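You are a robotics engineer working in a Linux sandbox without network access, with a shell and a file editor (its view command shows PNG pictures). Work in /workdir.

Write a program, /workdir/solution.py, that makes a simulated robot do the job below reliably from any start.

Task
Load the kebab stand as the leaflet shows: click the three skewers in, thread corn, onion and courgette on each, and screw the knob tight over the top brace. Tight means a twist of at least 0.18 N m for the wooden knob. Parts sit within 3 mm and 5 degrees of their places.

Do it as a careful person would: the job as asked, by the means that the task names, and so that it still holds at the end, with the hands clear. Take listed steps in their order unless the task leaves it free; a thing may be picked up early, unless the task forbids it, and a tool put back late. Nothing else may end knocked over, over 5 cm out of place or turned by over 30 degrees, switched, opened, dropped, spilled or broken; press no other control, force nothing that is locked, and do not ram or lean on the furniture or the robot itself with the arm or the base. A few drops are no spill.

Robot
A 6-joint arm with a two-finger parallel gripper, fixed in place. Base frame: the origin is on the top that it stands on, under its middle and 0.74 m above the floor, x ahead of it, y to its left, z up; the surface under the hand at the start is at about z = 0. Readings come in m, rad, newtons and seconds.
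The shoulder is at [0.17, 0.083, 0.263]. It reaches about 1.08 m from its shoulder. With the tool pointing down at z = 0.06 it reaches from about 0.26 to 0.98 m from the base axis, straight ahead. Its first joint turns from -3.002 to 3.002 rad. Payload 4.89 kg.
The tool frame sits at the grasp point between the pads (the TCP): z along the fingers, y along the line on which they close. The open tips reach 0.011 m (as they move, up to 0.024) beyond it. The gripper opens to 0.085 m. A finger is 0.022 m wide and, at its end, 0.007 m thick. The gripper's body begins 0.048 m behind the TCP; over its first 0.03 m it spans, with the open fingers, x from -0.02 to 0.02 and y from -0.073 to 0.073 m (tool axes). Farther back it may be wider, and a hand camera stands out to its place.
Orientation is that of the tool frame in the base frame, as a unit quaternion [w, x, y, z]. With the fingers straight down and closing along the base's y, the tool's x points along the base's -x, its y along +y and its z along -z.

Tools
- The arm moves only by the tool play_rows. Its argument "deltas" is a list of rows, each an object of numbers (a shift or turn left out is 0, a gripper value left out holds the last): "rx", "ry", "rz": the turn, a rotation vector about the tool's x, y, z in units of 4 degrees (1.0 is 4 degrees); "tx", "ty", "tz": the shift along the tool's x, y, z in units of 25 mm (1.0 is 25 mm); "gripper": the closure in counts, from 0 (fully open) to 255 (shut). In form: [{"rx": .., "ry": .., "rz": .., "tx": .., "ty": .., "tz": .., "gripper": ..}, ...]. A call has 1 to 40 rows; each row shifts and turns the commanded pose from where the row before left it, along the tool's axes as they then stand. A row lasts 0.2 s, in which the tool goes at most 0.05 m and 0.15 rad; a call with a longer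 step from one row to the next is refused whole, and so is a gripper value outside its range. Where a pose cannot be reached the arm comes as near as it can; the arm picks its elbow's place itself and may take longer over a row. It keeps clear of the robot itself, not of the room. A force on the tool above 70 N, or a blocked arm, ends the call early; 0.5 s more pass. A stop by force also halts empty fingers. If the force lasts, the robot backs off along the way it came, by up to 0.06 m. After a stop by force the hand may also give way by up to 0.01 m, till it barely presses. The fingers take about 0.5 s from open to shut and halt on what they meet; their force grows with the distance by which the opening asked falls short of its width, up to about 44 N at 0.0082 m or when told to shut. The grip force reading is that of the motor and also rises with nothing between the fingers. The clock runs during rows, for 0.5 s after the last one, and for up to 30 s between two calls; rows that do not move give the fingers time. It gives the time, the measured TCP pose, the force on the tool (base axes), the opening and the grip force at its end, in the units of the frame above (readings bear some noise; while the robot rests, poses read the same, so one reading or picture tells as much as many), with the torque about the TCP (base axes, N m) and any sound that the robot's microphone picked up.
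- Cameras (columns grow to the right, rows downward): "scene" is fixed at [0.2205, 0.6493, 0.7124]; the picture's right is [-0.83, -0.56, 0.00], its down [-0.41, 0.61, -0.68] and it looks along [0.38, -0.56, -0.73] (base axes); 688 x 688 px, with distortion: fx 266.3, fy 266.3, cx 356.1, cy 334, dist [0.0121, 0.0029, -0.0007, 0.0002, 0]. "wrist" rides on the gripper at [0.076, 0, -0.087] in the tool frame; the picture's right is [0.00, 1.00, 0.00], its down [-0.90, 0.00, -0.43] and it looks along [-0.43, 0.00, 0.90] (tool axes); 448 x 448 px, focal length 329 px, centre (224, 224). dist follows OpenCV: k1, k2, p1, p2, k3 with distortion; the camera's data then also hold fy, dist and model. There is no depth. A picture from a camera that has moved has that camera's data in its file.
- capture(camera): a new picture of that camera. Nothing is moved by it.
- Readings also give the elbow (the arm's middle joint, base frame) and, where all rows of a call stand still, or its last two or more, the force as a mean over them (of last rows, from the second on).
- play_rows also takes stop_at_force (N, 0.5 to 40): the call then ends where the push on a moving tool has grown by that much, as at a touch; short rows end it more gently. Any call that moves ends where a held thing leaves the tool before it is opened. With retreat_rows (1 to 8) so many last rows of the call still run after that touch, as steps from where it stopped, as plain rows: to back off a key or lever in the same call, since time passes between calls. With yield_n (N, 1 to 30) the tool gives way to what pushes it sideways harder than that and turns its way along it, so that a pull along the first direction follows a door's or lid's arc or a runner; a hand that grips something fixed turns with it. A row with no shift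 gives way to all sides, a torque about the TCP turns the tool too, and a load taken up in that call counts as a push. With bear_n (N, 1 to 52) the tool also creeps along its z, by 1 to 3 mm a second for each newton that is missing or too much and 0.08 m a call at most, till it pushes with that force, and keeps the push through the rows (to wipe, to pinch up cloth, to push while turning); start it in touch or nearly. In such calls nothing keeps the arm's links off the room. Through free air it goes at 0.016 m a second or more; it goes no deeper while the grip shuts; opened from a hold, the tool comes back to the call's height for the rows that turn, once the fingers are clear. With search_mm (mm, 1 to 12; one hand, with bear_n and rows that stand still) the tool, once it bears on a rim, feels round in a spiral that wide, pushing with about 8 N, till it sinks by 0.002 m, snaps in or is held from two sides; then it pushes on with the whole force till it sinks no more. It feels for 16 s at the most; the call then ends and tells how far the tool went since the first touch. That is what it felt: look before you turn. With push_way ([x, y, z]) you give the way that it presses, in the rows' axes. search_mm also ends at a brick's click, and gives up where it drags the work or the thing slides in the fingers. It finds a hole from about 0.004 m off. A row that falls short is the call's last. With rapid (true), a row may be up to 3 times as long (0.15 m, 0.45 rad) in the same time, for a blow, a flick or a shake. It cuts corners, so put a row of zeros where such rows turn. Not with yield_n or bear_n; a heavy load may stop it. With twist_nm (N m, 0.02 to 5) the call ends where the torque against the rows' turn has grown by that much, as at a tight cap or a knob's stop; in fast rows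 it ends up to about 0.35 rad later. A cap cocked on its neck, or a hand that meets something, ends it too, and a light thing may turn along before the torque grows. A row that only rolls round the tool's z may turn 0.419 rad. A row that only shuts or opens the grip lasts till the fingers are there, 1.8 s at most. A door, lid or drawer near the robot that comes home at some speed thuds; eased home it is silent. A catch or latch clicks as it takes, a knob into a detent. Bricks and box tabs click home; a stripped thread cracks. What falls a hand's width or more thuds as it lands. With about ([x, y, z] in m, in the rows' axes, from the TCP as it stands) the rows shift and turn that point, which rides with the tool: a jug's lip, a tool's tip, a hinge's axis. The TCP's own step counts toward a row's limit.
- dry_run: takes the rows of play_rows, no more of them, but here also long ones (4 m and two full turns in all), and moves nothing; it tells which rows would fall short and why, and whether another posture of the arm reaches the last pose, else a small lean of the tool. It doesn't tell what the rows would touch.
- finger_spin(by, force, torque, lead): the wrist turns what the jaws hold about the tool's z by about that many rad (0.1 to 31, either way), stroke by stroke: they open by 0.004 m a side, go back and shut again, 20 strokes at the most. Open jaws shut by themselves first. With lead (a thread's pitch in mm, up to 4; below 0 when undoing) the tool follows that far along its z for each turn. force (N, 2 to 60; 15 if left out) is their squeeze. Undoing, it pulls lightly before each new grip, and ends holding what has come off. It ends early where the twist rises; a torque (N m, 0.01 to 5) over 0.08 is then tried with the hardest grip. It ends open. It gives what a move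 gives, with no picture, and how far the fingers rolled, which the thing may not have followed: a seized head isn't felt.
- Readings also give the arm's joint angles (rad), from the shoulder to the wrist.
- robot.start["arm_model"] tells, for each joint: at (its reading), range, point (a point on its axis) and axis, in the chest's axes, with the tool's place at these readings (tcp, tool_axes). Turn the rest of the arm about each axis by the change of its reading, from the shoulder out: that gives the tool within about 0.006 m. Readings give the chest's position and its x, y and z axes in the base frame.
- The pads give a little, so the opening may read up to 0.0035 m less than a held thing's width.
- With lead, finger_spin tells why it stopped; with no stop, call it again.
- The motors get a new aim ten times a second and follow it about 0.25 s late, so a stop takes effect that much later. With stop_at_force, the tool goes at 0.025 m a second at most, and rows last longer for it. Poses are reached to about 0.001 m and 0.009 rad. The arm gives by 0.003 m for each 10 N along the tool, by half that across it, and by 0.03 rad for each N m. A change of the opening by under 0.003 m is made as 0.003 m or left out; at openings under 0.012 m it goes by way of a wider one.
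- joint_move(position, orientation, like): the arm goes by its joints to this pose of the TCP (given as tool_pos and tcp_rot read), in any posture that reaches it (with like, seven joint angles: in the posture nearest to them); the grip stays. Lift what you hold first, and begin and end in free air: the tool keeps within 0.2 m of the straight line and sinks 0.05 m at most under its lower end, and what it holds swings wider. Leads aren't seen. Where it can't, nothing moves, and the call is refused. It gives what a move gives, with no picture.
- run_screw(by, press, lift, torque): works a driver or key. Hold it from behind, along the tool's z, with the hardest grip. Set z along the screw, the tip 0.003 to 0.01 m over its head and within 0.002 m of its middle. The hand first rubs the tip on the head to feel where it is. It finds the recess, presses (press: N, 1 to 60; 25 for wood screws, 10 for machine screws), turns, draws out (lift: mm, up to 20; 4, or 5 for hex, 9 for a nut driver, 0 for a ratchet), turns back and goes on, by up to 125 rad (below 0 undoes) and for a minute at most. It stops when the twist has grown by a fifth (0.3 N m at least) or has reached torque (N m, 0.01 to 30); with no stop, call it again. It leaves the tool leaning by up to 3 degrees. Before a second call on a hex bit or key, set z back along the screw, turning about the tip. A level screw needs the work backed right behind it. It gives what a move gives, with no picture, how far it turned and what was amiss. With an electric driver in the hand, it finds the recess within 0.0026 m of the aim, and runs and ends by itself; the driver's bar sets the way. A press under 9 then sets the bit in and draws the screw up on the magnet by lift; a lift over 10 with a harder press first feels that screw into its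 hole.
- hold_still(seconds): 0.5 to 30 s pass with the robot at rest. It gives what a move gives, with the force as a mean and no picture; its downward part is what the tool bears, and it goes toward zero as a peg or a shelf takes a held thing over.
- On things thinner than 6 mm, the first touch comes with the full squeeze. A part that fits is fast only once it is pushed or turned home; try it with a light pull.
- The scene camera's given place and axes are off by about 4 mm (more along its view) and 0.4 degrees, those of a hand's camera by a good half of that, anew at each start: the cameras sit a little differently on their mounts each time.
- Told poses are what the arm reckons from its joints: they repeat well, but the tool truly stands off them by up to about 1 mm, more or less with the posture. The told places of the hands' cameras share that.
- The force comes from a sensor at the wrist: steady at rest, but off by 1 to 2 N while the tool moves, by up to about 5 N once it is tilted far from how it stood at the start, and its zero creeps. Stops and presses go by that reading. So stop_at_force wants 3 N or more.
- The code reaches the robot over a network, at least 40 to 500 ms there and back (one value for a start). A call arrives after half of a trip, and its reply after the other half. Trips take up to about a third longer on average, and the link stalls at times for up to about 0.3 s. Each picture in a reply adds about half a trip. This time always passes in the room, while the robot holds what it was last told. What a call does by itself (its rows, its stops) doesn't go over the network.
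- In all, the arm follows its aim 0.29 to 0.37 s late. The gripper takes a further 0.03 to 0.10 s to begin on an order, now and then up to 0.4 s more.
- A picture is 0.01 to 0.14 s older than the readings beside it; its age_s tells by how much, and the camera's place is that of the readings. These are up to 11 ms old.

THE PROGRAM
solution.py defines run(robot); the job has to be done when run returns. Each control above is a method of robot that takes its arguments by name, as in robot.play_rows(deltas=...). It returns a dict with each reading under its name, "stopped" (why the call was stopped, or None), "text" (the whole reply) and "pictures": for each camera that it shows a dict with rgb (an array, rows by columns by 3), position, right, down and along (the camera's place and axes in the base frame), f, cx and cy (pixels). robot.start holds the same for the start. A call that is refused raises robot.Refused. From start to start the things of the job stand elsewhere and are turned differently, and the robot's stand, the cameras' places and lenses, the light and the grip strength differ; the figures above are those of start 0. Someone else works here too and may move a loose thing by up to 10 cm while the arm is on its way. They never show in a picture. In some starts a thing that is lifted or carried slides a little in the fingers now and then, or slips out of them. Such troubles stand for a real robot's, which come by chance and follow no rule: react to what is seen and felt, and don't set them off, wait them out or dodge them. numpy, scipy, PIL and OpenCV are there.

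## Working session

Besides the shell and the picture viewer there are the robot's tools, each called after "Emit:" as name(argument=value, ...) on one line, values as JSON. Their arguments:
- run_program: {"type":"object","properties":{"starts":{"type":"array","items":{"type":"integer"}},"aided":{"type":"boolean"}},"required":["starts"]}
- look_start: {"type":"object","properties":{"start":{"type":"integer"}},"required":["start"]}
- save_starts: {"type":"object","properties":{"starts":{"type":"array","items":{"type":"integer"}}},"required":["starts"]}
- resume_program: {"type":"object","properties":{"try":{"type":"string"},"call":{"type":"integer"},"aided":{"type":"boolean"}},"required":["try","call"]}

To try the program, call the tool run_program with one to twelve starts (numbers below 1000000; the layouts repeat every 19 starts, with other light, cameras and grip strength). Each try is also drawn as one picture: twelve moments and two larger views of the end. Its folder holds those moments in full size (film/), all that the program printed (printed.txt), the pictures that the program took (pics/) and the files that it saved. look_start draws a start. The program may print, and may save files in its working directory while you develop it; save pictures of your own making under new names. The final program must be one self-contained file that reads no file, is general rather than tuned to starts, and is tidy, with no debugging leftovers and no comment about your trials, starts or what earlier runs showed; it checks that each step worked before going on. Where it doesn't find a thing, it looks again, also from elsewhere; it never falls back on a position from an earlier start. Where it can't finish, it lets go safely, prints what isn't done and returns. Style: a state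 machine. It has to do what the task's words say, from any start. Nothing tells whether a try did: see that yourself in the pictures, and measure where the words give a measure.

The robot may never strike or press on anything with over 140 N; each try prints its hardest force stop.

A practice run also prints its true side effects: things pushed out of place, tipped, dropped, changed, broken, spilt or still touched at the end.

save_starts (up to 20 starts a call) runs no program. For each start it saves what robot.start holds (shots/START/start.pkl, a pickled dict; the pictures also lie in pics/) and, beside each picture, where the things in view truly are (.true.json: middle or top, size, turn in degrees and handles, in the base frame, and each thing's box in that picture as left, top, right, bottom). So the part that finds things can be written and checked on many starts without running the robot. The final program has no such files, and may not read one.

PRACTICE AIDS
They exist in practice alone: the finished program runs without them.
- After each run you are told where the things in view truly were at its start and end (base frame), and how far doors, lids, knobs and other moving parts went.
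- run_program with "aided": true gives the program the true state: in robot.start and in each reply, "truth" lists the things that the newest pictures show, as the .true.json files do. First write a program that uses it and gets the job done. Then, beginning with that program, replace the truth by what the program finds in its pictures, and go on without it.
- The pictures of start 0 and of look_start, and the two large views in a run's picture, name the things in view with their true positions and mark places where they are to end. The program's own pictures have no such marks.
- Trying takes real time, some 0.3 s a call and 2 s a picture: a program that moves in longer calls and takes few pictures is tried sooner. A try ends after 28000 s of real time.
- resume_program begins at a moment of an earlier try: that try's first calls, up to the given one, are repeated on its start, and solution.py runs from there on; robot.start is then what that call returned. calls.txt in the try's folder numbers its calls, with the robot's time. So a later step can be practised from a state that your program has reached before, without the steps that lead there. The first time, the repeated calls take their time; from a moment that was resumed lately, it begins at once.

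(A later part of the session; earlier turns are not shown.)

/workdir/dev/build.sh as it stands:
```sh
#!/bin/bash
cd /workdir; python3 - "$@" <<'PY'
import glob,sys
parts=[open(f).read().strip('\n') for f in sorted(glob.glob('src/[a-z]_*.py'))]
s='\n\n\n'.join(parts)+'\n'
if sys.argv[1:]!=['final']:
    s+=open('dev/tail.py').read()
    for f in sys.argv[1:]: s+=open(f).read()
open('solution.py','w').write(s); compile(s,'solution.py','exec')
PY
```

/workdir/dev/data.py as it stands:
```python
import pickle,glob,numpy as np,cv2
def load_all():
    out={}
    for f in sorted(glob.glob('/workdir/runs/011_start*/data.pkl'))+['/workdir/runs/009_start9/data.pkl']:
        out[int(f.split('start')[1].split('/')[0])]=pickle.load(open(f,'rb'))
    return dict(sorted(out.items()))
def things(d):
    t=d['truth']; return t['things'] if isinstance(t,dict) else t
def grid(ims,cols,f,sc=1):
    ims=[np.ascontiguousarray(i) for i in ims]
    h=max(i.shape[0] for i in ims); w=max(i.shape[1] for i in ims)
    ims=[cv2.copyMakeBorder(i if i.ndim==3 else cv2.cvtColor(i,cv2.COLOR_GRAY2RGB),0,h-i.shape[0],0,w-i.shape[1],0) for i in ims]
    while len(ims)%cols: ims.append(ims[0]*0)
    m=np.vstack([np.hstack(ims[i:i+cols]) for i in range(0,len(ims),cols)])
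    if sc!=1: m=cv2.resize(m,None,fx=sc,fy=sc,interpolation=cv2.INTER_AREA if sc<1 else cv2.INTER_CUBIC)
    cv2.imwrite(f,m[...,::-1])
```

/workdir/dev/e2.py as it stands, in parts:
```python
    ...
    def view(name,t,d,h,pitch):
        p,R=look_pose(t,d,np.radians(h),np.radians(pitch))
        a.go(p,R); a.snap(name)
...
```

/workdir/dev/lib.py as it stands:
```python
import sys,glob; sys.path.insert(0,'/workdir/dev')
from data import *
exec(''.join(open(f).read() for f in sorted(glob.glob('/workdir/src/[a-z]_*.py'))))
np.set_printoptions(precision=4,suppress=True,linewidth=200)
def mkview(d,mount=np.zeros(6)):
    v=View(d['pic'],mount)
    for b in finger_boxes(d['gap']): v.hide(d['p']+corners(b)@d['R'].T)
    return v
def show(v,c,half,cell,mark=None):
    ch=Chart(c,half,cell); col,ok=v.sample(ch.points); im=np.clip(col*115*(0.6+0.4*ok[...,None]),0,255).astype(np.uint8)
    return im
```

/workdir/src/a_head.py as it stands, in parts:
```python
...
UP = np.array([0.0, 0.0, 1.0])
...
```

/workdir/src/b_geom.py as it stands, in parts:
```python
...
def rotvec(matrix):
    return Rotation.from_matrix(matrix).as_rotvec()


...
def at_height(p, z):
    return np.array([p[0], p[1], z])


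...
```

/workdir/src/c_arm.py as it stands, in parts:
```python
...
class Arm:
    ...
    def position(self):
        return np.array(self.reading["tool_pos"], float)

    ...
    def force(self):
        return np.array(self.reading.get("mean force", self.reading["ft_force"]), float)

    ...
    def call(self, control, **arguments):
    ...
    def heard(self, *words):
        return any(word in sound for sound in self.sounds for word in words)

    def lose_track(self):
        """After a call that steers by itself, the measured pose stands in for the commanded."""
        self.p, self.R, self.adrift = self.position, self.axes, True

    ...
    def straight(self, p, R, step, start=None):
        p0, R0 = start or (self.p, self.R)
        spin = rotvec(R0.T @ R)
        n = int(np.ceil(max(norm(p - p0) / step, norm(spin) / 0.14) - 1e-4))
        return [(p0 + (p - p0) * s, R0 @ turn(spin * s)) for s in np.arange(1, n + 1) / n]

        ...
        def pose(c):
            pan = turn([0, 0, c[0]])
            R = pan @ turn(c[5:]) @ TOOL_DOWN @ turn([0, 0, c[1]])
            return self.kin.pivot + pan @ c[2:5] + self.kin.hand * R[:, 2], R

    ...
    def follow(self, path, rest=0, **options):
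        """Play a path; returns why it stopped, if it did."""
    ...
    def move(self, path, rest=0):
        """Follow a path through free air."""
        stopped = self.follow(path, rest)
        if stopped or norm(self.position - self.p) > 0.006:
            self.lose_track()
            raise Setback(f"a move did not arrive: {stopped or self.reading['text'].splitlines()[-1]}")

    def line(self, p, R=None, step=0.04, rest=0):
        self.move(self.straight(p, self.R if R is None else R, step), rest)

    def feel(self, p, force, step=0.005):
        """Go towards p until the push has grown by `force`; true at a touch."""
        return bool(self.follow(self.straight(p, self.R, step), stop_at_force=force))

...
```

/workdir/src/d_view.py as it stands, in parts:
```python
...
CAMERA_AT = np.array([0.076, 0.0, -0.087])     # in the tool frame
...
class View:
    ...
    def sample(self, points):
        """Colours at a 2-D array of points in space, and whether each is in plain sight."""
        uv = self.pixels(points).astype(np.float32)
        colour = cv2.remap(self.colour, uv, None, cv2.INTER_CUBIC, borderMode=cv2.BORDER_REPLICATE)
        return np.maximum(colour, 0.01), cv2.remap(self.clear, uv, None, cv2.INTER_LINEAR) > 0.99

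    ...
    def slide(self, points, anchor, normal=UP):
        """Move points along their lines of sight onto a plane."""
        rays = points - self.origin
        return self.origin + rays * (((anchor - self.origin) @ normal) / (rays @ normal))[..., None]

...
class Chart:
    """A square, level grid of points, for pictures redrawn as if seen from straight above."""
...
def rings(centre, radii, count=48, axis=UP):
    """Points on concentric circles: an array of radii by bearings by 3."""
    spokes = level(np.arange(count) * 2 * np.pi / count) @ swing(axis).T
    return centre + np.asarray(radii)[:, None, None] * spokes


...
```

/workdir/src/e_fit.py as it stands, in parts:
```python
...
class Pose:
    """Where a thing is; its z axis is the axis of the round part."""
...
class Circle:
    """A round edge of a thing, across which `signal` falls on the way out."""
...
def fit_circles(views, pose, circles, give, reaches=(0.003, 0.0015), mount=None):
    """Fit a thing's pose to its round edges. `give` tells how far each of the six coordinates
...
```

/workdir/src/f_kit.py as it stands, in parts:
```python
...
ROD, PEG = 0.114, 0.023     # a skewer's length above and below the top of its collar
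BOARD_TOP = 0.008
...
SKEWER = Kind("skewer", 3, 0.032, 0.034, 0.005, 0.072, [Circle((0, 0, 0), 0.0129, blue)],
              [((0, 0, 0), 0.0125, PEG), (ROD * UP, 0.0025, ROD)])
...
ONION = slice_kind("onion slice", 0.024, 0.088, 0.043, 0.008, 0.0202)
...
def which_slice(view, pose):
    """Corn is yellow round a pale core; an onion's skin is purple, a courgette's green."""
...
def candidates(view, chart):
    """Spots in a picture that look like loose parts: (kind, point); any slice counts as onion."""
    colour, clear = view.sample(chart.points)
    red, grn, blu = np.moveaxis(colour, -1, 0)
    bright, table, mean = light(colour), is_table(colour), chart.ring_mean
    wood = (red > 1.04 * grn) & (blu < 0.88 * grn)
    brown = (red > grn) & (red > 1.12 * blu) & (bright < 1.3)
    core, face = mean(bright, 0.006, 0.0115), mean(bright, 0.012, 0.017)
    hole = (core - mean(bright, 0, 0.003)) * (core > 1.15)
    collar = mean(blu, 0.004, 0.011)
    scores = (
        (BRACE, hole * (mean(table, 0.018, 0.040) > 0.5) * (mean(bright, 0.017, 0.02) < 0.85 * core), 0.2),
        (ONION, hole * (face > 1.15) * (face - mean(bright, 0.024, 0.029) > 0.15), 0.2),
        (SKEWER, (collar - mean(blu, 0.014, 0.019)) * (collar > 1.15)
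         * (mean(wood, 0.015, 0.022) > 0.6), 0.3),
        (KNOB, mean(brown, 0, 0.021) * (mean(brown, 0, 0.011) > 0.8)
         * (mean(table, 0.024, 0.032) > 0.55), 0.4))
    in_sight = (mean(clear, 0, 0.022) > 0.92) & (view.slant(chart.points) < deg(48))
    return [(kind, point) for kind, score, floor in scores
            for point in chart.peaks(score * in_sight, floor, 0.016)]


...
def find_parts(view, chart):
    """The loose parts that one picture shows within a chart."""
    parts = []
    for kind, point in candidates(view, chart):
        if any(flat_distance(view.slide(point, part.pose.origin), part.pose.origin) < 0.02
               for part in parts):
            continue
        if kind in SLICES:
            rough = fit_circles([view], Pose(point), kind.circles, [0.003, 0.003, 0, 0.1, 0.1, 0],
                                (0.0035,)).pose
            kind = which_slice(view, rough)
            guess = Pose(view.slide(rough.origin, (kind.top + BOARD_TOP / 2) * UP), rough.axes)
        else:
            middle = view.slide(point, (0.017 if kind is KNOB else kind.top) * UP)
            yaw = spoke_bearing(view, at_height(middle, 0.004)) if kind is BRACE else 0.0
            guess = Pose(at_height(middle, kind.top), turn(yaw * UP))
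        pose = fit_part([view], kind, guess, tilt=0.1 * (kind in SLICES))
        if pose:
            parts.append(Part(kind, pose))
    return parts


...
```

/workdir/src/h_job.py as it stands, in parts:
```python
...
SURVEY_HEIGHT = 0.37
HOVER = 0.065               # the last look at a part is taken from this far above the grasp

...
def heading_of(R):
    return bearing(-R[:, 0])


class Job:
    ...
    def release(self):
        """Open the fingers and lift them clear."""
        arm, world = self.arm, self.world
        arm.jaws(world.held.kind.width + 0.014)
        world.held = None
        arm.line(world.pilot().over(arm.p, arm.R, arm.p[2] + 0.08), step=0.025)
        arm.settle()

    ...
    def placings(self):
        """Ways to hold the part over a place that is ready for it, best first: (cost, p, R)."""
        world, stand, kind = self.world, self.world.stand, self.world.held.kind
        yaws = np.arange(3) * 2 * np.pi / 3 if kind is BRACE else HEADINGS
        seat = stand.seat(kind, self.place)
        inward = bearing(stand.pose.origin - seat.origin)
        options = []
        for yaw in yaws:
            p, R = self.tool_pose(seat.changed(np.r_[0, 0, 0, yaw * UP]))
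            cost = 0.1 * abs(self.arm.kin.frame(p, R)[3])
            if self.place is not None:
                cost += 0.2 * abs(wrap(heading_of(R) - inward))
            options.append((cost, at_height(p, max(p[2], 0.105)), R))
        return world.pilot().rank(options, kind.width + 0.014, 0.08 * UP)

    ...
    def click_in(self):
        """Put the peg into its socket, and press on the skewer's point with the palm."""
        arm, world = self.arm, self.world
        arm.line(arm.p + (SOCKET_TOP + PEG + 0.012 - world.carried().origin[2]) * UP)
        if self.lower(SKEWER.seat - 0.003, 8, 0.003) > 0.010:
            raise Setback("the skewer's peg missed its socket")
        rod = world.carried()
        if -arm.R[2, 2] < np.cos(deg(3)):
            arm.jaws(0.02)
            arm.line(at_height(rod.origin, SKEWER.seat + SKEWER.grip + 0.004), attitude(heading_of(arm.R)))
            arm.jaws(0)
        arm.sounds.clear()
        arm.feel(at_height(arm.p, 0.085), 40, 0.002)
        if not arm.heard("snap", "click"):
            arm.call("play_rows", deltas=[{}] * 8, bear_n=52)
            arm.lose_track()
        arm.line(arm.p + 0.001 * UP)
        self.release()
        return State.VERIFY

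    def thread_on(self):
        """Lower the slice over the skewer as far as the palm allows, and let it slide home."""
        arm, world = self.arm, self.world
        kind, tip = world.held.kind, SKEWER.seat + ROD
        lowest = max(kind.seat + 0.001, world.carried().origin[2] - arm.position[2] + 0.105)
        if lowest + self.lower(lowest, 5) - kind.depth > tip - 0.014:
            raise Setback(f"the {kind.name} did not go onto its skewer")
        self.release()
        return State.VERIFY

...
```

```bash
cd /workdir && cut -c1-230 runs/012_start9/log.txt; wc -l src/*
```

```text
SURVEY cpu=0 None
  #1 play_ n=3  t=1 p=[0.4405, -0.1748, 0.3705] F=[-0.8, -0.5, -0.3] T=[0.07, -0.11, -0.01] gap=0.0851  
  #2 joint n=0  t=2 p=[0.4405, -0.1748, 0.3701] F=[-0.8, -0.5, -0.1] T=[0.09, -0.1, -0.02] gap=0.0851  
  #4 play_ n=5  t=5 p=[0.39, -0.156, 0.3701] F=[-1.0, 0.0, 0.1] T=[0.0, -0.14, 0.0] gap=0.0851  
  #5 pic 0
  #7 play_ n=10  t=10 p=[0.111, -0.3156, 0.3699] F=[-1.1, -0.5, -0.2] T=[0.09, -0.16, -0.02] gap=0.0851  
  #8 pic 1
  #10 play_ n=20  t=16 p=[0.6165, -0.4355, 0.3697] F=[-0.8, 0.0, 0.0] T=[-0.01, -0.12, 0.0] gap=0.0851  
  #11 pic 2
  #13 play_ n=12  t=21 p=[0.7643, -0.056, 0.3697] F=[-0.7, -0.8, 0.1] T=[0.1, -0.11, 0.0] gap=0.0851  
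  #14 pic 3
  #16 play_ n=15  t=27 p=[0.305, -0.0411, 0.3694] F=[-0.8, -0.7, 0.1] T=[0.11, -0.12, 0.0] gap=0.0851  
  #17 pic 4
CHOOSE cpu=5 None
CALIBRATE cpu=5 None
  #19 play_ n=11  t=31 p=[0.5837, -0.2802, 0.3695] F=[-0.6, -1.0, 0.0] T=[0.14, -0.1, 0.0] gap=0.0851  
  #20 pic 5
  #22 play_ n=20  t=37 p=[0.5614, -0.2964, 0.2151] F=[-0.5, -1.1, 1.0] T=[0.17, -0.08, 0.01] gap=0.0851  
  #23 pic 6
  #25 play_ n=16  t=42 p=[0.6049, -0.2925, 0.2154] F=[-0.8, -0.3, -0.1] T=[0.04, -0.1, -0.02] gap=0.0851  
  #26 pic 7
  #28 play_ n=18  t=48 p=[0.5843, -0.2536, 0.2151] F=[-1.0, -0.6, 0.6] T=[0.1, -0.15, 0.01] gap=0.0851  
  #29 pic 8
CHOOSE cpu=6 None
LOCATE cpu=7 ('skewer', [0.7575, -0.3547, 0.032], np.float64(0.0))
  #31 play_ n=20  t=54 p=[0.83, -0.3632, 0.1999] F=[-0.7, -0.4, 0.7] T=[0.05, -0.12, 0.01] gap=0.0851  
  #32 pic 9
APPROACH cpu=7 ('skewer', [0.7574, -0.3537, 0.032], np.float64(0.0))
  #33 play_ n=1  t=57 p=[0.83, -0.363, 0.1998] F=[-0.6, -0.4, 0.8] T=[0.05, -0.1, 0.01] gap=0.0233  
  #35 play_ n=4  t=59 p=[0.7571, -0.3534, 0.1694] F=[-0.6, -0.7, -0.2] T=[0.11, -0.08, 0.01] gap=0.0233  
  #36 pic 10
LOCATE cpu=8 ('skewer', [0.7538, -0.4088, 0.032], np.float64(0.0))
  #38 play_ n=11  t=63 p=[0.804, -0.4169, 0.2282] F=[-0.9, -0.3, 1.2] T=[0.06, -0.14, 0.03] gap=0.0233  
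  #39 pic 11
APPROACH cpu=8 ('skewer', [0.7537, -0.4083, 0.032], np.float64(0.0))
  #40 play_ n=1  t=65 p=[0.804, -0.4167, 0.2283] F=[-1.1, -0.4, 0.8] T=[0.06, -0.16, 0.04] gap=0.0233  
  #42 play_ n=6  t=68 p=[0.7536, -0.4081, 0.1693] F=[-1.0, -0.1, 0.5] T=[0.03, -0.15, 0.01] gap=0.0233  
  #43 pic 12
GRASP cpu=9 ('skewer', [0.7538, -0.4085, 0.032], np.float64(0.0))
  #44 play_ n=1  t=70 p=[0.7535, -0.4079, 0.164] F=[-0.4, -0.9, 0.8] T=[0.14, -0.06, 0.01] gap=0.0233  
  #45 play_ n=12 {'stop_at_force': 8} t=73 p=[0.7537, -0.4082, 0.1044] F=[-0.7, 0.1, 0.4] T=[-0.02, -0.1, 0.02] gap=0.0233  
  #46 play_ n=1  t=74 p=[0.7537, -0.4082, 0.1043] F=[-0.4, -0.5, 0.3] T=[0.06, -0.06, 0.01] gap=0.0048  
  #47 play_ n=4  t=76 p=[0.7534, -0.4079, 0.1439] F=[-0.7, -1.0, -0.6] T=[0.14, -0.12, -0.01] gap=0.0048  
CARRY cpu=9 ('skewer', [0.7538, -0.4085, 0.032], np.float64(0.0))
  #49 play_ n=17  t=81 p=[0.5537, -0.2677, 0.2812] F=[-0.1, -0.2, -0.6] T=[0.04, -0.02, 0.0] gap=0.0048  
  #50 pic 13
  #52 play_ n=4  t=83 p=[0.628, -0.3091, 0.2667] F=[-1.3, 0.1, 0.4] T=[0.0, -0.19, 0.0] gap=0.0048  
CLICK_IN cpu=9 ('skewer', [0.7538, -0.4085, 0.032], np.float64(0.0))
  #53 play_ n=4  t=85 p=[0.628, -0.3082, 0.1301] F=[-0.5, -0.3, 0.1] T=[0.05, -0.07, -0.01] gap=0.0048  
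  #54 play_ n=10 {'stop_at_force': 8} t=88 p=[0.6278, -0.309, 0.1076] F=[-1.0, -0.3, 1.7] T=[0.03, -0.06, 0.0] gap=0.0048  stopped in row 10: the force on the tool changed by as much as was asked; the commanded pose now lies on th
  #55 play_ n=12 {'stop_at_force': 40} t=91 p=[0.6288, -0.3098, 0.0999] F=[-6.1, 4.5, 33.0] T=[0.15, -0.03, 0.02] gap=0.0048 snap 
  #56 play_ n=1  t=92 p=[0.6289, -0.3098, 0.0999] F=[-5.5, 3.9, 31.0] T=[0.16, -0.04, 0.01] gap=0.0048  
  SETBACK a move did not arrive: chest axes: [[1.0, 0.0, 0.0007], [0.0, 1.0, -0.0003], [-0.0007, 0.0003, 1.0]]
RECOVER cpu=9 ('skewer', [0.7538, -0.4085, 0.032], np.float64(0.0))
GIVE_UP cpu=9 ('skewer', [0.7538, -0.4085, 0.032], np.float64(0.0))
END cpu=9 mount [ 0.0006 -0.0007 -0.0018 -0.0009  0.     -0.0002]
   23 src/a_head.py
   51 src/b_geom.py
  181 src/c_arm.py
  128 src/d_view.py
  153 src/e_fit.py
  209 src/f_kit.py
  143 src/g_room.py
  427 src/h_job.py
 1315 total
```

```bash
cd /workdir && cat >> dev/lib.py <<'EOF'
def load(run):
    return pickle.load(open(glob.glob('/workdir/runs/%s/data.pkl'%run)[0],'rb'))
def lview(d): return mkview(d,d['mount'])
def lab(im,t,sc=1): return cv2.putText(np.ascontiguousarray(cv2.resize(im,None,fx=sc,fy=sc)),t,(2,14),0,0.5,(255,255,0))
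EOF
cat > dev/pics.py <<'EOF'
exec(open('/workdir/dev/lib.py').read())
# usage: pics.py cols scale run:i,j,k ...
ims=[]
for a in sys.argv[3:]:
    r,ii=a.split(':'); L=load(r)['log']
    for i in ii.split(','): ims.append(lab(L[int(i)]['pic']['rgb'],'%s %s %s'%(r,i,L[int(i)]['tag'])))
grid(ims,int(sys.argv[1]),'/workdir/dev/v.png',float(sys.argv[2]))
EOF
python3 dev/pics.py 4 0.9 012_start9:9,10,12,13; grep -h "commanded pose now" runs/0*/printed.txt runs/012_start9/calls.txt | head -2 | cut -c1-400; sed -n 54,55p runs/012_start9/calls.txt | cut -c1-400
```

```text
t: 82.7 | tool_pos: [0.6266, -0.3094, 0.1211] | ft_force: [-0.7, 0.4, 1.4] | ft_torque: [0.04, -0.24, 0.02] | finger_gap: 0.0048 | finger_force: 36.8 | stopped in row 4: the force on the tool changed by as much as was asked; the commanded pose now lies on the row's line, as far along as the tool got
t: 114.1 | tool_pos: [0.5838, -0.2268, 0.1217] | ft_force: [-0.9, -1.1, 0.8] | ft_torque: [0.11, -0.24, 0.01] | finger_gap: 0.0048 | finger_force: 36.8 | stopped in row 4: the force on the tool changed by as much as was asked; the commanded pose now lies on the row's line, as far along as the tool got
54 88.0 s play_rows
55 91.3 s play_rows
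```

View /workdir/dev/v.png

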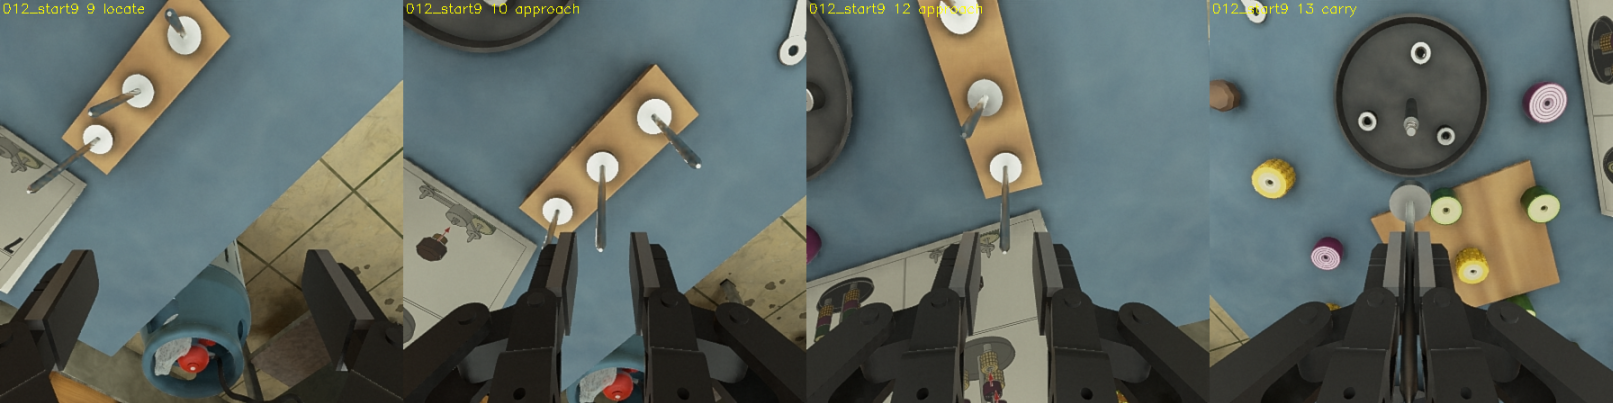

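```bash
cd /workdir && cat > dev/t6.py <<'EOF'
exec(open('/workdir/dev/lib.py').read())
L=load('012_start9')['log']
for i in (9,10,12):
    v=lview(L[i]); ch=Chart([0.757,-0.354,0.027],0.15,0.0015)
    print(i,[(k.name,p.round(3)) for k,p in candidates(v,ch)]); print([(p.kind.name,p.pose.origin) for p in find_parts(v,ch)])
    col,ok=v.sample(rings(np.array([0.7574,-0.3537,0.032]),np.arange(0.002,0.026,0.004))); print(np.median(col,1).round(2).tolist(),ok.mean(1))
EOF
python3 dev/t6.py
```

```text
9 [('top brace', array([ 0.753, -0.412,  0.027])), ('top brace', array([ 0.775, -0.291,  0.027])), ('onion slice', array([ 0.754, -0.297,  0.027])), ('onion slice', array([ 0.76 , -0.396,  0.027])), ('onion slice', array([ 0.75 , -0.424,  0.027])), ('onion slice', array([ 0.751, -0.368,  0.027])), ('onion slice', array([ 0.768, -0.344,  0.027])), ('onion slice', array([ 0.775, -0.291,  0.027])), ('skewer', array([ 0.753, -0.41 ,  0.027])), ('skewer', array([ 0.757, -0.354,  0.027])), ('skewer', array([ 0.762, -0.298,  0.027])), ('knob', array([ 0.778, -0.292,  0.027])), ('knob', array([ 0.768, -0.422,  0.027])), ('knob', array([ 0.739, -0.422,  0.027]))]
[('corn wheel', array([ 0.7615, -0.2986,  0.0343])), ('skewer', array([ 0.7535, -0.4087,  0.032 ])), ('skewer', array([ 0.7574, -0.3537,  0.032 ]))]
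[[1.159999966621399, 1.2200000286102295, 1.1699999570846558], [1.5800000429153442, 1.6699999570846558, 1.6699999570846558], [1.6299999952316284, 1.7200000286102295, 1.7400000095367432], [0.8799999952316284, 0.75, 0.5400000214576721], [1.149999976158142, 0.9399999976158142, 0.6600000262260437], [1.2699999809265137, 1.0299999713897705, 0.699999988079071]] [1. 1. 1. 1. 1. 1.]
10 [('top brace', array([ 0.805, -0.204,  0.027])), ('top brace', array([ 0.75 , -0.29 ,  0.027])), ('top brace', array([ 0.739, -0.411,  0.027])), ('onion slice', array([ 0.75 , -0.396,  0.027])), ('onion slice', array([ 0.753, -0.34 ,  0.027])), ('onion slice', array([ 0.748, -0.292,  0.027])), ('onion slice', array([ 0.768, -0.3  ,  0.027])), ('onion slice', array([ 0.762, -0.358,  0.027])), ('onion slice', array([ 0.744, -0.36 ,  0.027])), ('skewer', array([ 0.758, -0.356,  0.027])), ('skewer', array([ 0.763, -0.298,  0.027])), ('skewer', array([ 0.751, -0.406,  0.027])), ('knob', array([ 0.746, -0.291,  0.027])), ('knob', array([ 0.736, -0.411,  0.027])), ('knob', array([ 0.774, -0.284,  0.027]))]
[('corn wheel', array([ 0.7612, -0.2986,  0.0342])), ('corn wheel', array([ 0.7573, -0.3532,  0.0341])), ('skewer', array([ 0.7538, -0.4088,  0.032 ]))]
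[[1.3200000524520874, 1.399999976158142, 1.3700000047683716], [1.809999942779541, 1.909999966621399, 1.9600000381469727], [1.8300000429153442, 1.9199999570846558, 1.9800000190734863], [0.949999988079071, 0.8399999737739563, 0.6299999952316284], [1.190000057220459, 1.0, 0.699999988079071], [1.340000033378601, 1.1100000143051147, 0.7799999713897705]] [1. 1. 1. 1. 1. 1.]
12 [('top brace', array([ 0.751, -0.414,  0.027])), ('onion slice', array([ 0.757, -0.394,  0.027])), ('onion slice', array([ 0.751, -0.309,  0.027])), ('onion slice', array([ 0.769, -0.344,  0.027])), ('onion slice', array([ 0.768, -0.366,  0.027])), ('skewer', array([ 0.753, -0.41 ,  0.027])), ('skewer', array([ 0.758, -0.352,  0.027])), ('knob', array([ 0.769, -0.42 ,  0.027])), ('knob', array([ 0.74 , -0.422,  0.027]))]
[('skewer', array([ 0.7538, -0.4085,  0.032 ])), ('skewer', array([ 0.7577, -0.3534,  0.032 ]))]
[[1.600000023841858, 1.6699999570846558, 1.649999976158142], [1.3700000047683716, 1.4299999475479126, 1.409999966621399], [1.409999966621399, 1.5, 1.4700000286102295], [0.8600000143051147, 0.7300000190734863, 0.5099999904632568], [1.2000000476837158, 0.9800000190734863, 0.6800000071525574], [1.3200000524520874, 1.0800000429153442, 0.7300000190734863]] [1. 1. 1. 1. 1. 1.]
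```

```bash
cd /workdir && python3 - <<'EOF'
s=open('src/f_kit.py').read()
s=s.replace('''            rough = fit_circles([view], Pose(point), kind.circles, [0.003, 0.003, 0, 0.1, 0.1, 0],
                                (0.0035,)).pose
            kind = which_slice(view, rough)
            guess = Pose(view.slide(rough.origin, (kind.top + BOARD_TOP / 2) * UP), rough.axes)
''','''            rim = fit_circles([view], Pose(point), [Circle((0, 0, 0), 0.021, oval=0.0008)],
                              [0.003, 0.003, 0, 0.1, 0.1, 0], (0.0035,))
            if rim.support[0] < 0.55:
                continue
            kind = which_slice(view, rim.pose)
            guess = Pose(view.slide(rim.pose.origin, (kind.top + BOARD_TOP / 2) * UP), rim.pose.axes)
''')
s=s.replace("(ONION, hole * (face > 1.15) * (face","(ONION, hole * (mean(bright > 1.1, 0.006, 0.017) > 0.85) * (face")
open('src/f_kit.py','w').write(s)
s=open('src/h_job.py').read()
s=s.replace('''        arm.feel(at_height(arm.p, 0.085), 40, 0.002)
        if not arm.heard("snap", "click"):
            arm.call("play_rows", deltas=[{}] * 8, bear_n=52)
            arm.lose_track()
        arm.line(arm.p + 0.001 * UP)
        self.release()
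''','''        for depth in np.arange(0.014, 0.032, 0.003):
            stopped = arm.follow(arm.straight(at_height(arm.p, PALM_ON_TIP - depth), arm.R, 0.004))
            if stopped or arm.heard("snap", "click") or arm.force[2] > 55:
                break
        arm.line(at_height(arm.p, PALM_ON_TIP + 0.002), step=0.01) if False else arm.follow(arm.straight(at_height(arm.p, PALM_ON_TIP), arm.R, 0.01))
        self.release()
'''.replace("arm.line(at_height(arm.p, PALM_ON_TIP + 0.002), step=0.01) if False else ",""))
s=s.replace("HOVER = 0.065 ","PALM_ON_TIP = SKEWER.seat + ROD - 0.048     # TCP height at which a seated skewer meets the palm\nHOVER = 0.065 ")
s=s.replace("max(p[2], 0.105)","max(p[2], PALM_ON_TIP + 0.005)").replace("arm.position[2] + 0.105)","arm.position[2] + PALM_ON_TIP + 0.005)")
open('src/h_job.py','w').write(s)
s=open('src/c_arm.py').read()
s=s.replace('''{stopped or self.reading['text'].splitlines()[-1]}")''','''{stopped or 'it fell short'}")''')
open('src/c_arm.py','w').write(s)
EOF
python3 dev/t4.py | tail -8; dev/build.sh
```

```text
17 courgette slice 18 17.6 [ 0.1 -1.8 -0.5]
0.5115755089433678 897 2 18
corn wheel 5 [[0.9, 1.5, 2.6], [-0.0, -0.0, 0.0]]
onion slice 6 [[1.2, 1.8, 2.7], [-0.0, 0.0, 0.0]]
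courgette slice 8 [[0.4, 1.4, 3.1], [-0.0, 0.0, 0.0]]
knob 9 [[0.6, 1.7, 3.1], [-0.0, -0.0, 0.0]]
skewer 30 [[0.7, 1.5, 3.1], [-0.0, -0.0, 0.0]]
top brace 8 [[11.4, 13.3, 14.5], [0.0, 0.0, 0.0]]
```

Emit:
run_program(starts=[9,14], aided=true)

```text
start 9: the program ran to its end; ended at 207 s after 124 calls; force stops 0; side effects: kb corn2 is still touched; picture: runs/013_start9/film.png
truly, at the start (base frame, m): kebab stand middle [0.581, -0.28, 0.078], turned 177.0 degrees; corn wheel middle [0.343, -0.275, 0.023], turned 149.0 degrees; corn wheel middle [0.32, -0.027, 0.015], turned -129.0 degrees; corn wheel middle [0.563, -0.084, 0.015], turned -54.0 degrees; onion slice middle [0.236, -0.2, 0.018], turned 62.0 degrees; onion slice middle [0.525, -0.421, 0.012], turned -25.0 degrees; onion slice middle [0.434, -0.087, 0.012], turned 64.0 degrees; courgette slice middle [0.226, -0.32, 0.018], turned 123.0 degrees; courgette slice middle [0.447, -0.272, 0.022], turned -116.0 degrees; courgette slice middle [0.403, -0.387, 0.022], turned -138.0 degrees; top brace middle [0.788, -0.166, 0.009], turned 39.0 degrees; steel skewer middle [0.76, -0.3, 0.078], turned 176.0 degrees; steel skewer middle [0.756, -0.354, 0.078], turned 176.0 degrees; steel skewer middle [0.752, -0.409, 0.078], turned 176.0 degrees; wooden knob middle [0.67, -0.089, 0.016], turned 89.0 degrees; vegetable board middle [0.353, -0.28, 0.004], turned 180.0 degrees
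truly, at the end (base frame, m): kebab stand middle [0.584, -0.279, 0.078], turned 177.0 degrees; corn wheel middle [0.343, -0.275, 0.023], turned 149.0 degrees; corn wheel middle [0.32, -0.027, 0.015], turned -129.0 degrees; corn wheel middle [0.631, -0.309, 0.161], turned 114.0 degrees; onion slice middle [0.236, -0.2, 0.018], turned 62.0 degrees; onion slice middle [0.525, -0.421, 0.012], turned -25.0 degrees; onion slice middle [0.434, -0.087, 0.012], turned 64.0 degrees; courgette slice middle [0.226, -0.32, 0.018], turned 123.0 degrees; courgette slice middle [0.447, -0.272, 0.022], turned -116.0 degrees; courgette slice middle [0.403, -0.387, 0.022], turned -138.0 degrees; top brace middle [0.788, -0.166, 0.009], turned 39.0 degrees; steel skewer middle [0.587, -0.226, 0.08], turned 101.0 degrees; steel skewer middle [0.628, -0.308, 0.08], turned 23.0 degrees; steel skewer middle [0.537, -0.303, 0.08], turned 137.0 degrees; wooden knob middle [0.67, -0.089, 0.016], turned 89.0 degrees; skewer block middle [0.758, -0.354, 0.012], turned 176.0 degrees
skewer [0.90625] [0.01282069] [-0.0001  0.0001  0.    ]
skewer [0.90625] [0.01281804] [ 0.0001 -0.0002  0.    ]
skewer [0.9375] [0.01287115] [0.0003 0.0002 0.    ]
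thread_on: the corn wheel did not go onto its skewer
Not done: corn wheel, corn wheel, corn wheel, onion slice, onion slice, onion slice, courgette slice, courgette slice, courgette slice, top brace, knob

start 14: the program ran to its end; ended at 153 s after 84 calls; force stops 0; side effects: kb skewer1 is still touched; picture: runs/013_start14/film.png
truly, at the start (base frame, m): kebab stand middle [0.214, 0.589, 0.078], turned 89.0 degrees; corn wheel middle [0.424, 0.293, 0.015], turned -57.0 degrees; corn wheel middle [0.382, 0.648, 0.015], turned -106.0 degrees; corn wheel middle [0.412, 0.565, 0.015], turned 133.0 degrees; onion slice middle [0.273, 0.456, 0.02], turned -26.0 degrees; onion slice middle [0.226, 0.209, 0.012], turned 88.0 degrees; onion slice middle [0.369, 0.16, 0.012], turned 79.0 degrees; courgette slice middle [0.144, 0.362, 0.022], turned 120.0 degrees; courgette slice middle [0.284, 0.371, 0.022], turned 73.0 degrees; courgette slice middle [0.347, 0.453, 0.022], turned 114.0 degrees; top brace middle [0.109, 0.807, 0.009], turned -158.0 degrees; steel skewer middle [0.306, 0.762, 0.078], turned -106.0 degrees; steel skewer middle [0.358, 0.747, 0.078], turned -106.0 degrees; steel skewer middle [0.411, 0.732, 0.078], turned -106.0 degrees; wooden knob middle [0.299, 0.832, 0.016], turned 135.0 degrees; vegetable board middle [0.25, 0.361, 0.004], turned -93.0 degrees
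truly, at the end (base frame, m): kebab stand middle [0.212, 0.589, 0.078], turned 89.0 degrees; corn wheel middle [0.382, 0.648, 0.015], turned -106.0 degrees; corn wheel middle [0.412, 0.565, 0.015], turned 133.0 degrees; onion slice middle [0.273, 0.456, 0.02], turned -26.0 degrees; onion slice middle [0.226, 0.209, 0.012], turned 88.0 degrees; onion slice middle [0.369, 0.16, 0.012], turned 79.0 degrees; courgette slice middle [0.144, 0.362, 0.022], turned 120.0 degrees; top brace middle [0.109, 0.807, 0.009], turned -158.0 degrees; steel skewer middle [0.265, 0.588, 0.08], turned 83.0 degrees; steel skewer middle [0.185, 0.635, 0.088], turned 164.0 degrees; steel skewer middle [0.411, 0.733, 0.078], turned -106.0 degrees; wooden knob middle [0.299, 0.832, 0.016], turned 135.0 degrees; skewer block middle [0.358, 0.749, 0.012], turned -106.0 degrees; vegetable board middle [0.25, 0.361, 0.004], turned -93.0 degrees; leaflet middle [0.564, 0.555, 0.133], turned -90.0 degrees
skewer [0.9375] [0.01293478] [-0.0002  0.0001  0.    ]
click_in: the skewer's peg missed its socket
Not done: skewer, skewer, corn wheel, corn wheel, corn wheel, onion slice, onion slice, onion slice, courgette slice, courgette slice, courgette slice, top brace, knob
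```

```bash
cd /workdir && grep -v "pic" runs/013_start9/log.txt | tail -42 | cut -c1-175; echo; grep -v pic runs/013_start14/log.txt | tail -36| cut -c1-175; python3 dev/pics.py 4 0.9 013_start9:-2,-1 013_start14:-5,-1
```

```text
  #83 play_ n=10  t=134 p=[0.7961, -0.44, 0.2174] F=[-0.4, -0.2, 1.2] T=[0.06, -0.07, 0.03] gap=0.0189  
APPROACH cpu=9 ('skewer', [0.7542, -0.4078, 0.032], np.float64(0.0))
  #85 play_ n=1  t=136 p=[0.796, -0.44, 0.2176] F=[-0.3, -0.2, 1.2] T=[0.06, -0.05, 0.01] gap=0.0229  
  #87 play_ n=6  t=139 p=[0.7539, -0.4078, 0.1692] F=[-0.5, 0.0, 0.6] T=[0.01, -0.08, 0.02] gap=0.0229  
GRASP cpu=10 ('skewer', [0.7542, -0.408, 0.032], np.float64(0.0))
  #89 play_ n=1  t=140 p=[0.7539, -0.4078, 0.1637] F=[-1.2, 0.1, 0.4] T=[0.01, -0.16, 0.01] gap=0.0229  
  #90 play_ n=12 {'stop_at_force': 8} t=144 p=[0.7538, -0.4077, 0.1041] F=[-0.3, 0.6, 0.7] T=[-0.07, -0.03, 0.02] gap=0.0229  
  #91 play_ n=1  t=145 p=[0.7539, -0.4077, 0.1041] F=[0.3, 0.4, 0.7] T=[-0.05, -0.03, 0.0] gap=0.0048  
  #92 play_ n=4  t=147 p=[0.7535, -0.4079, 0.144] F=[-0.4, -0.1, 0.0] T=[0.02, -0.05, -0.02] gap=0.0048  
CARRY cpu=10 ('skewer', [0.7542, -0.408, 0.032], np.float64(0.0))
  #94 play_ n=12  t=151 p=[0.5561, -0.2916, 0.2813] F=[0.0, -0.8, 0.0] T=[0.13, -0.01, 0.0] gap=0.0048  
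  #97 play_ n=3  t=153 p=[0.5365, -0.3017, 0.2658] F=[-0.7, 0.1, 0.8] T=[0.01, -0.1, 0.02] gap=0.0048  
CLICK_IN cpu=10 ('skewer', [0.7542, -0.408, 0.032], np.float64(0.0))
  #98 play_ n=4  t=155 p=[0.5369, -0.3015, 0.1311] F=[-1.2, 0.2, -0.1] T=[0.0, -0.17, 0.0] gap=0.0048  
  #99 play_ n=10 {'stop_at_force': 8} t=158 p=[0.5365, -0.3013, 0.1075] F=[-0.6, -0.2, 0.5] T=[0.06, -0.08, 0.0] gap=0.0048  stopped in row 10: the force on the tool changed b
  #100 play_ n=6  t=160 p=[0.5375, -0.3027, 0.0997] F=[-10.8, 4.3, 36.3] T=[0.5, -0.7, -0.1] gap=0.0048 snap 
  #101 play_ n=2  t=161 p=[0.5373, -0.3022, 0.0997] F=[-1.4, -2.6, 1.0] T=[-0.16, -0.17, 0.01] gap=0.0048  
  #102 play_ n=1  t=163 p=[0.5373, -0.3019, 0.0999] F=[-2.2, -0.6, 1.8] T=[0.06, -0.2, -0.01] gap=0.0189  
  #103 play_ n=4  t=164 p=[0.537, -0.3019, 0.1793] F=[-0.9, -0.9, -0.2] T=[0.14, -0.15, -0.01] gap=0.0189  
  #104 joint n=0  t=166 p=[0.537, -0.302, 0.1793] F=[-0.9, -0.6, -0.3] T=[0.1, -0.14, -0.01] gap=0.0189  
VERIFY cpu=10 ('skewer', [0.7542, -0.408, 0.032], np.float64(0.0))
  #106 play_ n=3  t=167 p=[0.5522, -0.302, 0.2107] F=[-1.2, -0.1, 0.2] T=[0.02, -0.16, -0.01] gap=0.0189  
CHOOSE cpu=10 ('skewer', [0.7542, -0.408, 0.032], np.float64(0.0))
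LOCATE cpu=18 ('corn wheel', [0.5618, -0.083, 0.034], np.float64(3.1))
  #109 play_ n=19  t=180 p=[0.6836, -0.0535, 0.2309] F=[-1.6, -0.9, 0.1] T=[0.11, -0.21, -0.07] gap=0.0189  
APPROACH cpu=18 ('corn wheel', [0.5661, -0.083, 0.034], np.float64(2.9))
  #111 play_ n=1  t=182 p=[0.6838, -0.0541, 0.2307] F=[-1.5, -0.1, 0.2] T=[0.0, -0.18, -0.03] gap=0.0614  
  #113 play_ n=14  t=187 p=[0.5664, -0.0826, 0.1021] F=[-0.6, -0.4, 1.0] T=[0.06, -0.1, 0.0] gap=0.0614  
GRASP cpu=18 ('corn wheel', [0.565, -0.0833, 0.03], np.float64(0.0))
  #115 play_ n=1  t=188 p=[0.5646, -0.0833, 0.0786] F=[-0.7, -0.3, 0.6] T=[0.04, -0.1, -0.01] gap=0.0614  
  #116 play_ n=9 {'stop_at_force': 8} t=191 p=[0.565, -0.0833, 0.0337] F=[-0.4, -0.7, 0.2] T=[0.1, -0.06, 0.0] gap=0.0614  
  #117 play_ n=1  t=192 p=[0.565, -0.0833, 0.0339] F=[-0.8, -0.5, 1.0] T=[0.07, -0.12, 0.02] gap=0.0425  
  #118 play_ n=4  t=194 p=[0.5647, -0.0835, 0.0735] F=[-0.2, 0.4, -0.6] T=[-0.05, -0.03, -0.02] gap=0.0425  
CARRY cpu=18 ('corn wheel', [0.565, -0.0833, 0.03], np.float64(0.0))
  #120 play_ n=30  t=202 p=[0.5491, -0.2628, 0.2193] F=[-1.0, 0.0, -0.1] T=[0.0, -0.11, 0.01] gap=0.0425  
  #123 play_ n=4  t=204 p=[0.6302, -0.3081, 0.2039] F=[-0.2, -0.4, -0.5] T=[0.08, -0.02, 0.03] gap=0.0425  
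THREAD_ON cpu=19 ('corn wheel', [0.565, -0.0833, 0.03], np.float64(0.0))
  #124 play_ n=20 {'stop_at_force': 5} t=207 p=[0.6303, -0.3086, 0.1801] F=[-0.8, -0.5, 0.0] T=[0.07, -0.12, -0.02] gap=0.0425  stopped in row 7: the force on the tool changed
  SETBACK the corn wheel did not go onto its skewer
RECOVER cpu=19 ('corn wheel', [0.565, -0.0833, 0.03], np.float64(0.0))
GIVE_UP cpu=19 ('corn wheel', [0.565, -0.0833, 0.03], np.float64(0.0))
END cpu=19 mount [ 0.0006 -0.0009 -0.0017 -0.0011 -0.     -0.0003]

  #50 play_ n=1  t=90 p=[0.3025, 0.7624, 0.1038] F=[-0.1, -0.5, 0.6] T=[0.05, -0.01, 0.02] gap=0.0048  
  #51 play_ n=4  t=92 p=[0.3025, 0.7624, 0.1442] F=[-0.1, -0.4, -0.6] T=[0.06, -0.02, 0.0] gap=0.0048  
CARRY cpu=20 ('skewer', [0.3036, 0.7626, 0.032], np.float64(0.0))
  #53 play_ n=29  t=99 p=[0.1876, 0.5678, 0.281] F=[-0.1, 0.1, -0.4] T=[0.0, -0.02, 0.01] gap=0.0048  
  #56 play_ n=4  t=102 p=[0.2662, 0.5882, 0.2656] F=[-0.5, -0.1, 0.2] T=[0.01, -0.06, 0.01] gap=0.0048  
CLICK_IN cpu=21 ('skewer', [0.3036, 0.7626, 0.032], np.float64(0.0))
  #57 play_ n=4  t=104 p=[0.2659, 0.5883, 0.1298] F=[-0.3, -0.2, -0.1] T=[-0.01, -0.03, 0.02] gap=0.0048  
  #58 play_ n=10 {'stop_at_force': 8} t=107 p=[0.2668, 0.5878, 0.1071] F=[0.5, -0.5, 1.2] T=[0.0, -0.1, 0.0] gap=0.0048  stopped in row 10: the force on the tool changed by as
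  #59 play_ n=6  t=109 p=[0.2683, 0.5894, 0.0997] F=[3.3, -6.6, 30.7] T=[0.1, 0.53, -0.02] gap=0.0048 snap 
  #60 play_ n=2  t=111 p=[0.2669, 0.5886, 0.0996] F=[3.9, 1.1, -0.2] T=[0.09, 0.12, -0.04] gap=0.0048  
  #61 play_ n=1  t=112 p=[0.2657, 0.5874, 0.0998] F=[0.3, -0.1, 1.1] T=[0.03, 0.05, 0.01] gap=0.0189  
  #62 play_ n=4  t=114 p=[0.2659, 0.5884, 0.18] F=[-0.7, 0.0, -0.3] T=[0.01, -0.1, -0.01] gap=0.0189  
  #63 joint n=0  t=115 p=[0.2659, 0.5885, 0.1797] F=[-0.6, -0.2, 0.0] T=[0.04, -0.09, 0.01] gap=0.0189  
VERIFY cpu=21 ('skewer', [0.3036, 0.7626, 0.032], np.float64(0.0))
  #65 play_ n=5  t=117 p=[0.1794, 0.5625, 0.2107] F=[0.1, -0.4, 0.2] T=[0.06, 0.02, 0.03] gap=0.0189  
CHOOSE cpu=21 ('skewer', [0.3036, 0.7626, 0.032], np.float64(0.0))
LOCATE cpu=23 ('skewer', [0.3567, 0.7475, 0.032], np.float64(0.0))
  #68 play_ n=27  t=128 p=[0.3778, 0.8174, 0.1998] F=[-0.6, 0.1, -0.3] T=[0.0, -0.09, 0.0] gap=0.0189  
APPROACH cpu=24 ('skewer', [0.3559, 0.7476, 0.032], np.float64(0.0))
  #70 play_ n=1  t=130 p=[0.3778, 0.8173, 0.1998] F=[-0.6, 0.0, -0.2] T=[0.0, -0.1, 0.02] gap=0.0227  
  #72 play_ n=4  t=132 p=[0.3553, 0.7476, 0.1691] F=[-0.3, -1.0, 0.5] T=[0.13, -0.04, 0.01] gap=0.0227  
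GRASP cpu=24 ('skewer', [0.3559, 0.7475, 0.032], np.float64(0.0))
  #74 play_ n=1  t=134 p=[0.3554, 0.7476, 0.1635] F=[-0.1, -0.2, 0.2] T=[0.02, -0.01, 0.03] gap=0.0227  
  #75 play_ n=12 {'stop_at_force': 8} t=137 p=[0.3556, 0.7476, 0.1037] F=[-0.7, -0.3, 0.5] T=[0.03, -0.09, 0.02] gap=0.0227  
  #76 play_ n=1  t=139 p=[0.3555, 0.7476, 0.1037] F=[-0.6, -0.4, 0.5] T=[0.05, -0.05, 0.02] gap=0.0048  
  #77 play_ n=4  t=141 p=[0.3557, 0.7475, 0.1443] F=[-0.2, -0.9, -0.8] T=[0.14, -0.01, 0.01] gap=0.0048  
CARRY cpu=24 ('skewer', [0.3559, 0.7475, 0.032], np.float64(0.0))
  #79 play_ n=17  t=146 p=[0.2248, 0.5609, 0.2804] F=[0.2, -0.1, -1.0] T=[0.01, 0.03, 0.02] gap=0.0048  
  #82 play_ n=4  t=148 p=[0.1836, 0.6356, 0.2658] F=[-0.2, -0.4, -0.2] T=[0.07, -0.02, 0.03] gap=0.0048  
CLICK_IN cpu=24 ('skewer', [0.3559, 0.7475, 0.032], np.float64(0.0))
  #83 play_ n=4  t=150 p=[0.1836, 0.6358, 0.1304] F=[0.0, -0.2, -0.5] T=[0.03, 0.0, 0.01] gap=0.0048  
  #84 play_ n=10 {'stop_at_force': 8} t=153 p=[0.1842, 0.6366, 0.1142] F=[0.6, 0.5, -0.9] T=[0.06, -0.13, 0.01] gap=0.0048  stopped in row 8: the force on the tool changed by 
  SETBACK the skewer's peg missed its socket
RECOVER cpu=24 ('skewer', [0.3559, 0.7475, 0.032], np.float64(0.0))
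GIVE_UP cpu=24 ('skewer', [0.3559, 0.7475, 0.032], np.float64(0.0))
END cpu=24 mount [ 0.0001  0.0018 -0.0001 -0.0028 -0.0034 -0.001 ]
```

View /workdir/dev/v.png

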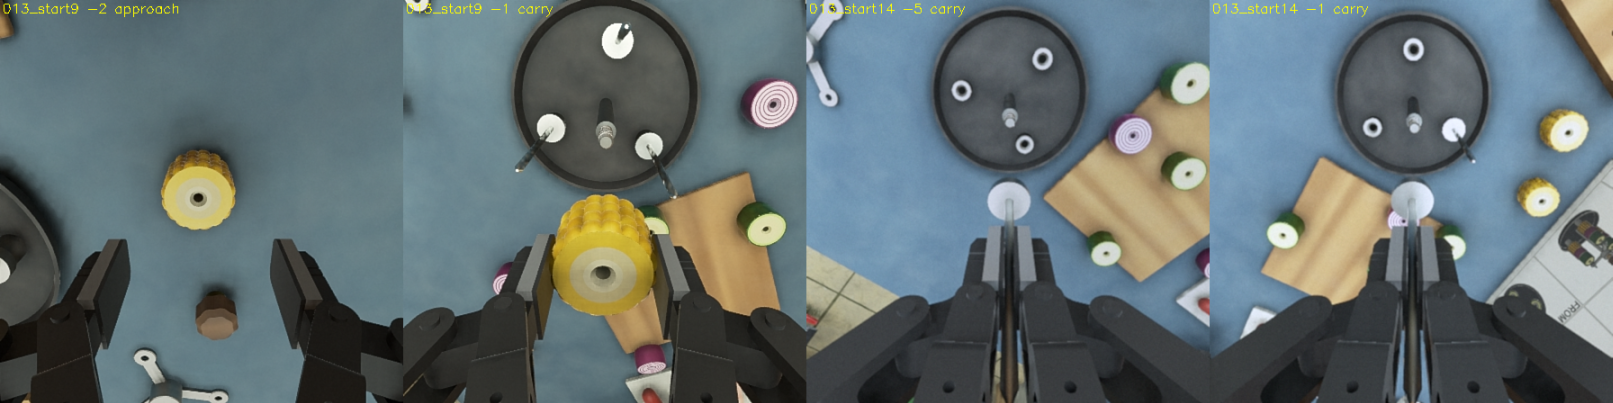

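```bash
cd /workdir && cat > dev/t6.py <<'EOF'
exec(open('/workdir/dev/lib.py').read())
for r in ('013_start9','013_start14'):
    L=load(r)['log']
    for d in L[4:20]:
        pic=d['pic']; e=np.array(pic['position'])-d['p']; S=np.array([pic[k] for k in ('right','down','along')]).T
        print(d['tag'][:5],'%4.0f'%np.degrees(heading_of(d['R'])),'tool',(d['R'].T@e*1e3).round(1),'base',((e-d['R']@CAMERA_AT)*1e3).round(1),np.degrees(rotvec(d['R'].T@S)).round(2))
EOF
python3 dev/t6.py
```

```text
surve   -9 tool [ 74.5   0.5 -86.4] base [ 1.6  0.2 -0.6] [-20.01 -19.92  88.36]
calib  -28 tool [ 75.4   0.7 -86.4] base [ 0.8  0.3 -0.6] [-20.18 -20.03  88.29]
calib -143 tool [ 77.1   0.4 -86.5] base [ 1.2  0.4 -0.5] [-20.14 -19.88  88.35]
calib  -28 tool [ 74.7   1.3 -86.3] base [ 1.8  0.5 -0.7] [-20.06 -20.13  88.45]
calib   87 tool [ 74.8  -1.3 -86.7] base [ 1.3  1.1 -0.3] [-19.85 -19.99  88.35]
locat  -50 tool [ 75.4   1.5 -86.5] base [ 1.5  0.5 -0.5] [-20.11 -20.11  88.39]
appro  -50 tool [ 75.1   1.3 -86.4] base [ 1.6  0.2 -0.6] [-20.03 -19.95  88.39]
carry  158 tool [ 76.7  -1.2 -86.2] base [ 1.1  0.9 -0.8] [-19.93 -19.91  88.28]
verif  157 tool [ 77.1  -0.8 -86.1] base [ 1.3  0.3 -0.9] [-19.99 -20.    88.43]
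locat  -20 tool [ 74.8   0.8 -85.8] base [ 1.4  0.4 -1.2] [-20.1  -20.07  88.45]
appro  -20 tool [ 74.8   1.  -86.3] base [ 1.5  0.5 -0.7] [-20.11 -20.1   88.44]
carry  -92 tool [ 76.2   1.5 -86.3] base [ 1.5  0.2 -0.7] [-20.09 -19.95  88.42]
verif  -93 tool [ 76.8   1.1 -86.2] base [ 1.1  0.7 -0.8] [-20.21 -20.01  88.44]
locat -110 tool [ 76.6   0.9 -86.6] base [ 1.   0.2 -0.5] [-19.98 -19.94  88.47]
appro -100 tool [ 76.5   1.3 -86.4] base [ 1.4  0.2 -0.6] [-19.98 -20.01  88.42]
carry -153 tool [ 77.1   0.1 -86.1] base [ 1.1  0.4 -0.9] [-20.03 -19.9   88.35]
surve   77 tool [ 75.3   2.4 -86.2] base [-2.2  1.2 -0.8] [-19.92 -19.98  88.25]
surve   73 tool [ 75.1   1.6 -86.5] base [-1.3  1.2 -0.7] [-19.97 -19.76  88.34]
calib   76 tool [ 75.8   1.4 -86.2] base [-1.3  0.5 -0.8] [-20.07 -19.93  88.32]
calib  -39 tool [ 77.4  -0.5 -86.3] base [-1.4  0.5 -0.7] [-19.92 -20.07  88.26]
calib   76 tool [ 75.5   1.8 -86.2] base [-1.6  1.  -0.8] [-19.9  -19.92  88.35]
calib -169 tool [ 74.7  -1.  -86.1] base [-1.5  0.7 -0.9] [-20.15 -20.08  88.36]
locat   -0 tool [ 77.4   0.5 -86.5] base [-1.2  0.5 -0.8] [-19.94 -19.91  88.28]
appro   30 tool [ 76.7   1.6 -86.1] base [-1.4  1.  -0.9] [-19.93 -20.07  88.3 ]
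carry -141 tool [ 75.1  -1.8 -86.2] base [-1.8  0.9 -0.8] [-20.09 -20.01  88.32]
verif -141 tool [ 75.2  -1.1 -85.9] base [-1.3  0.4 -1.1] [-20.09 -20.06  88.36]
locat   30 tool [ 76.8   1.5 -86.1] base [-1.4  0.9 -0.9] [-19.95 -19.88  88.3 ]
appro   30 tool [ 76.9   1.3 -86. ] base [-1.4  0.6 -1. ] [-19.96 -19.92  88.43]
carry  -61 tool [ 77.   -1.  -86.2] base [-1.3  0.4 -0.8] [-19.93 -19.96  88.34]
```

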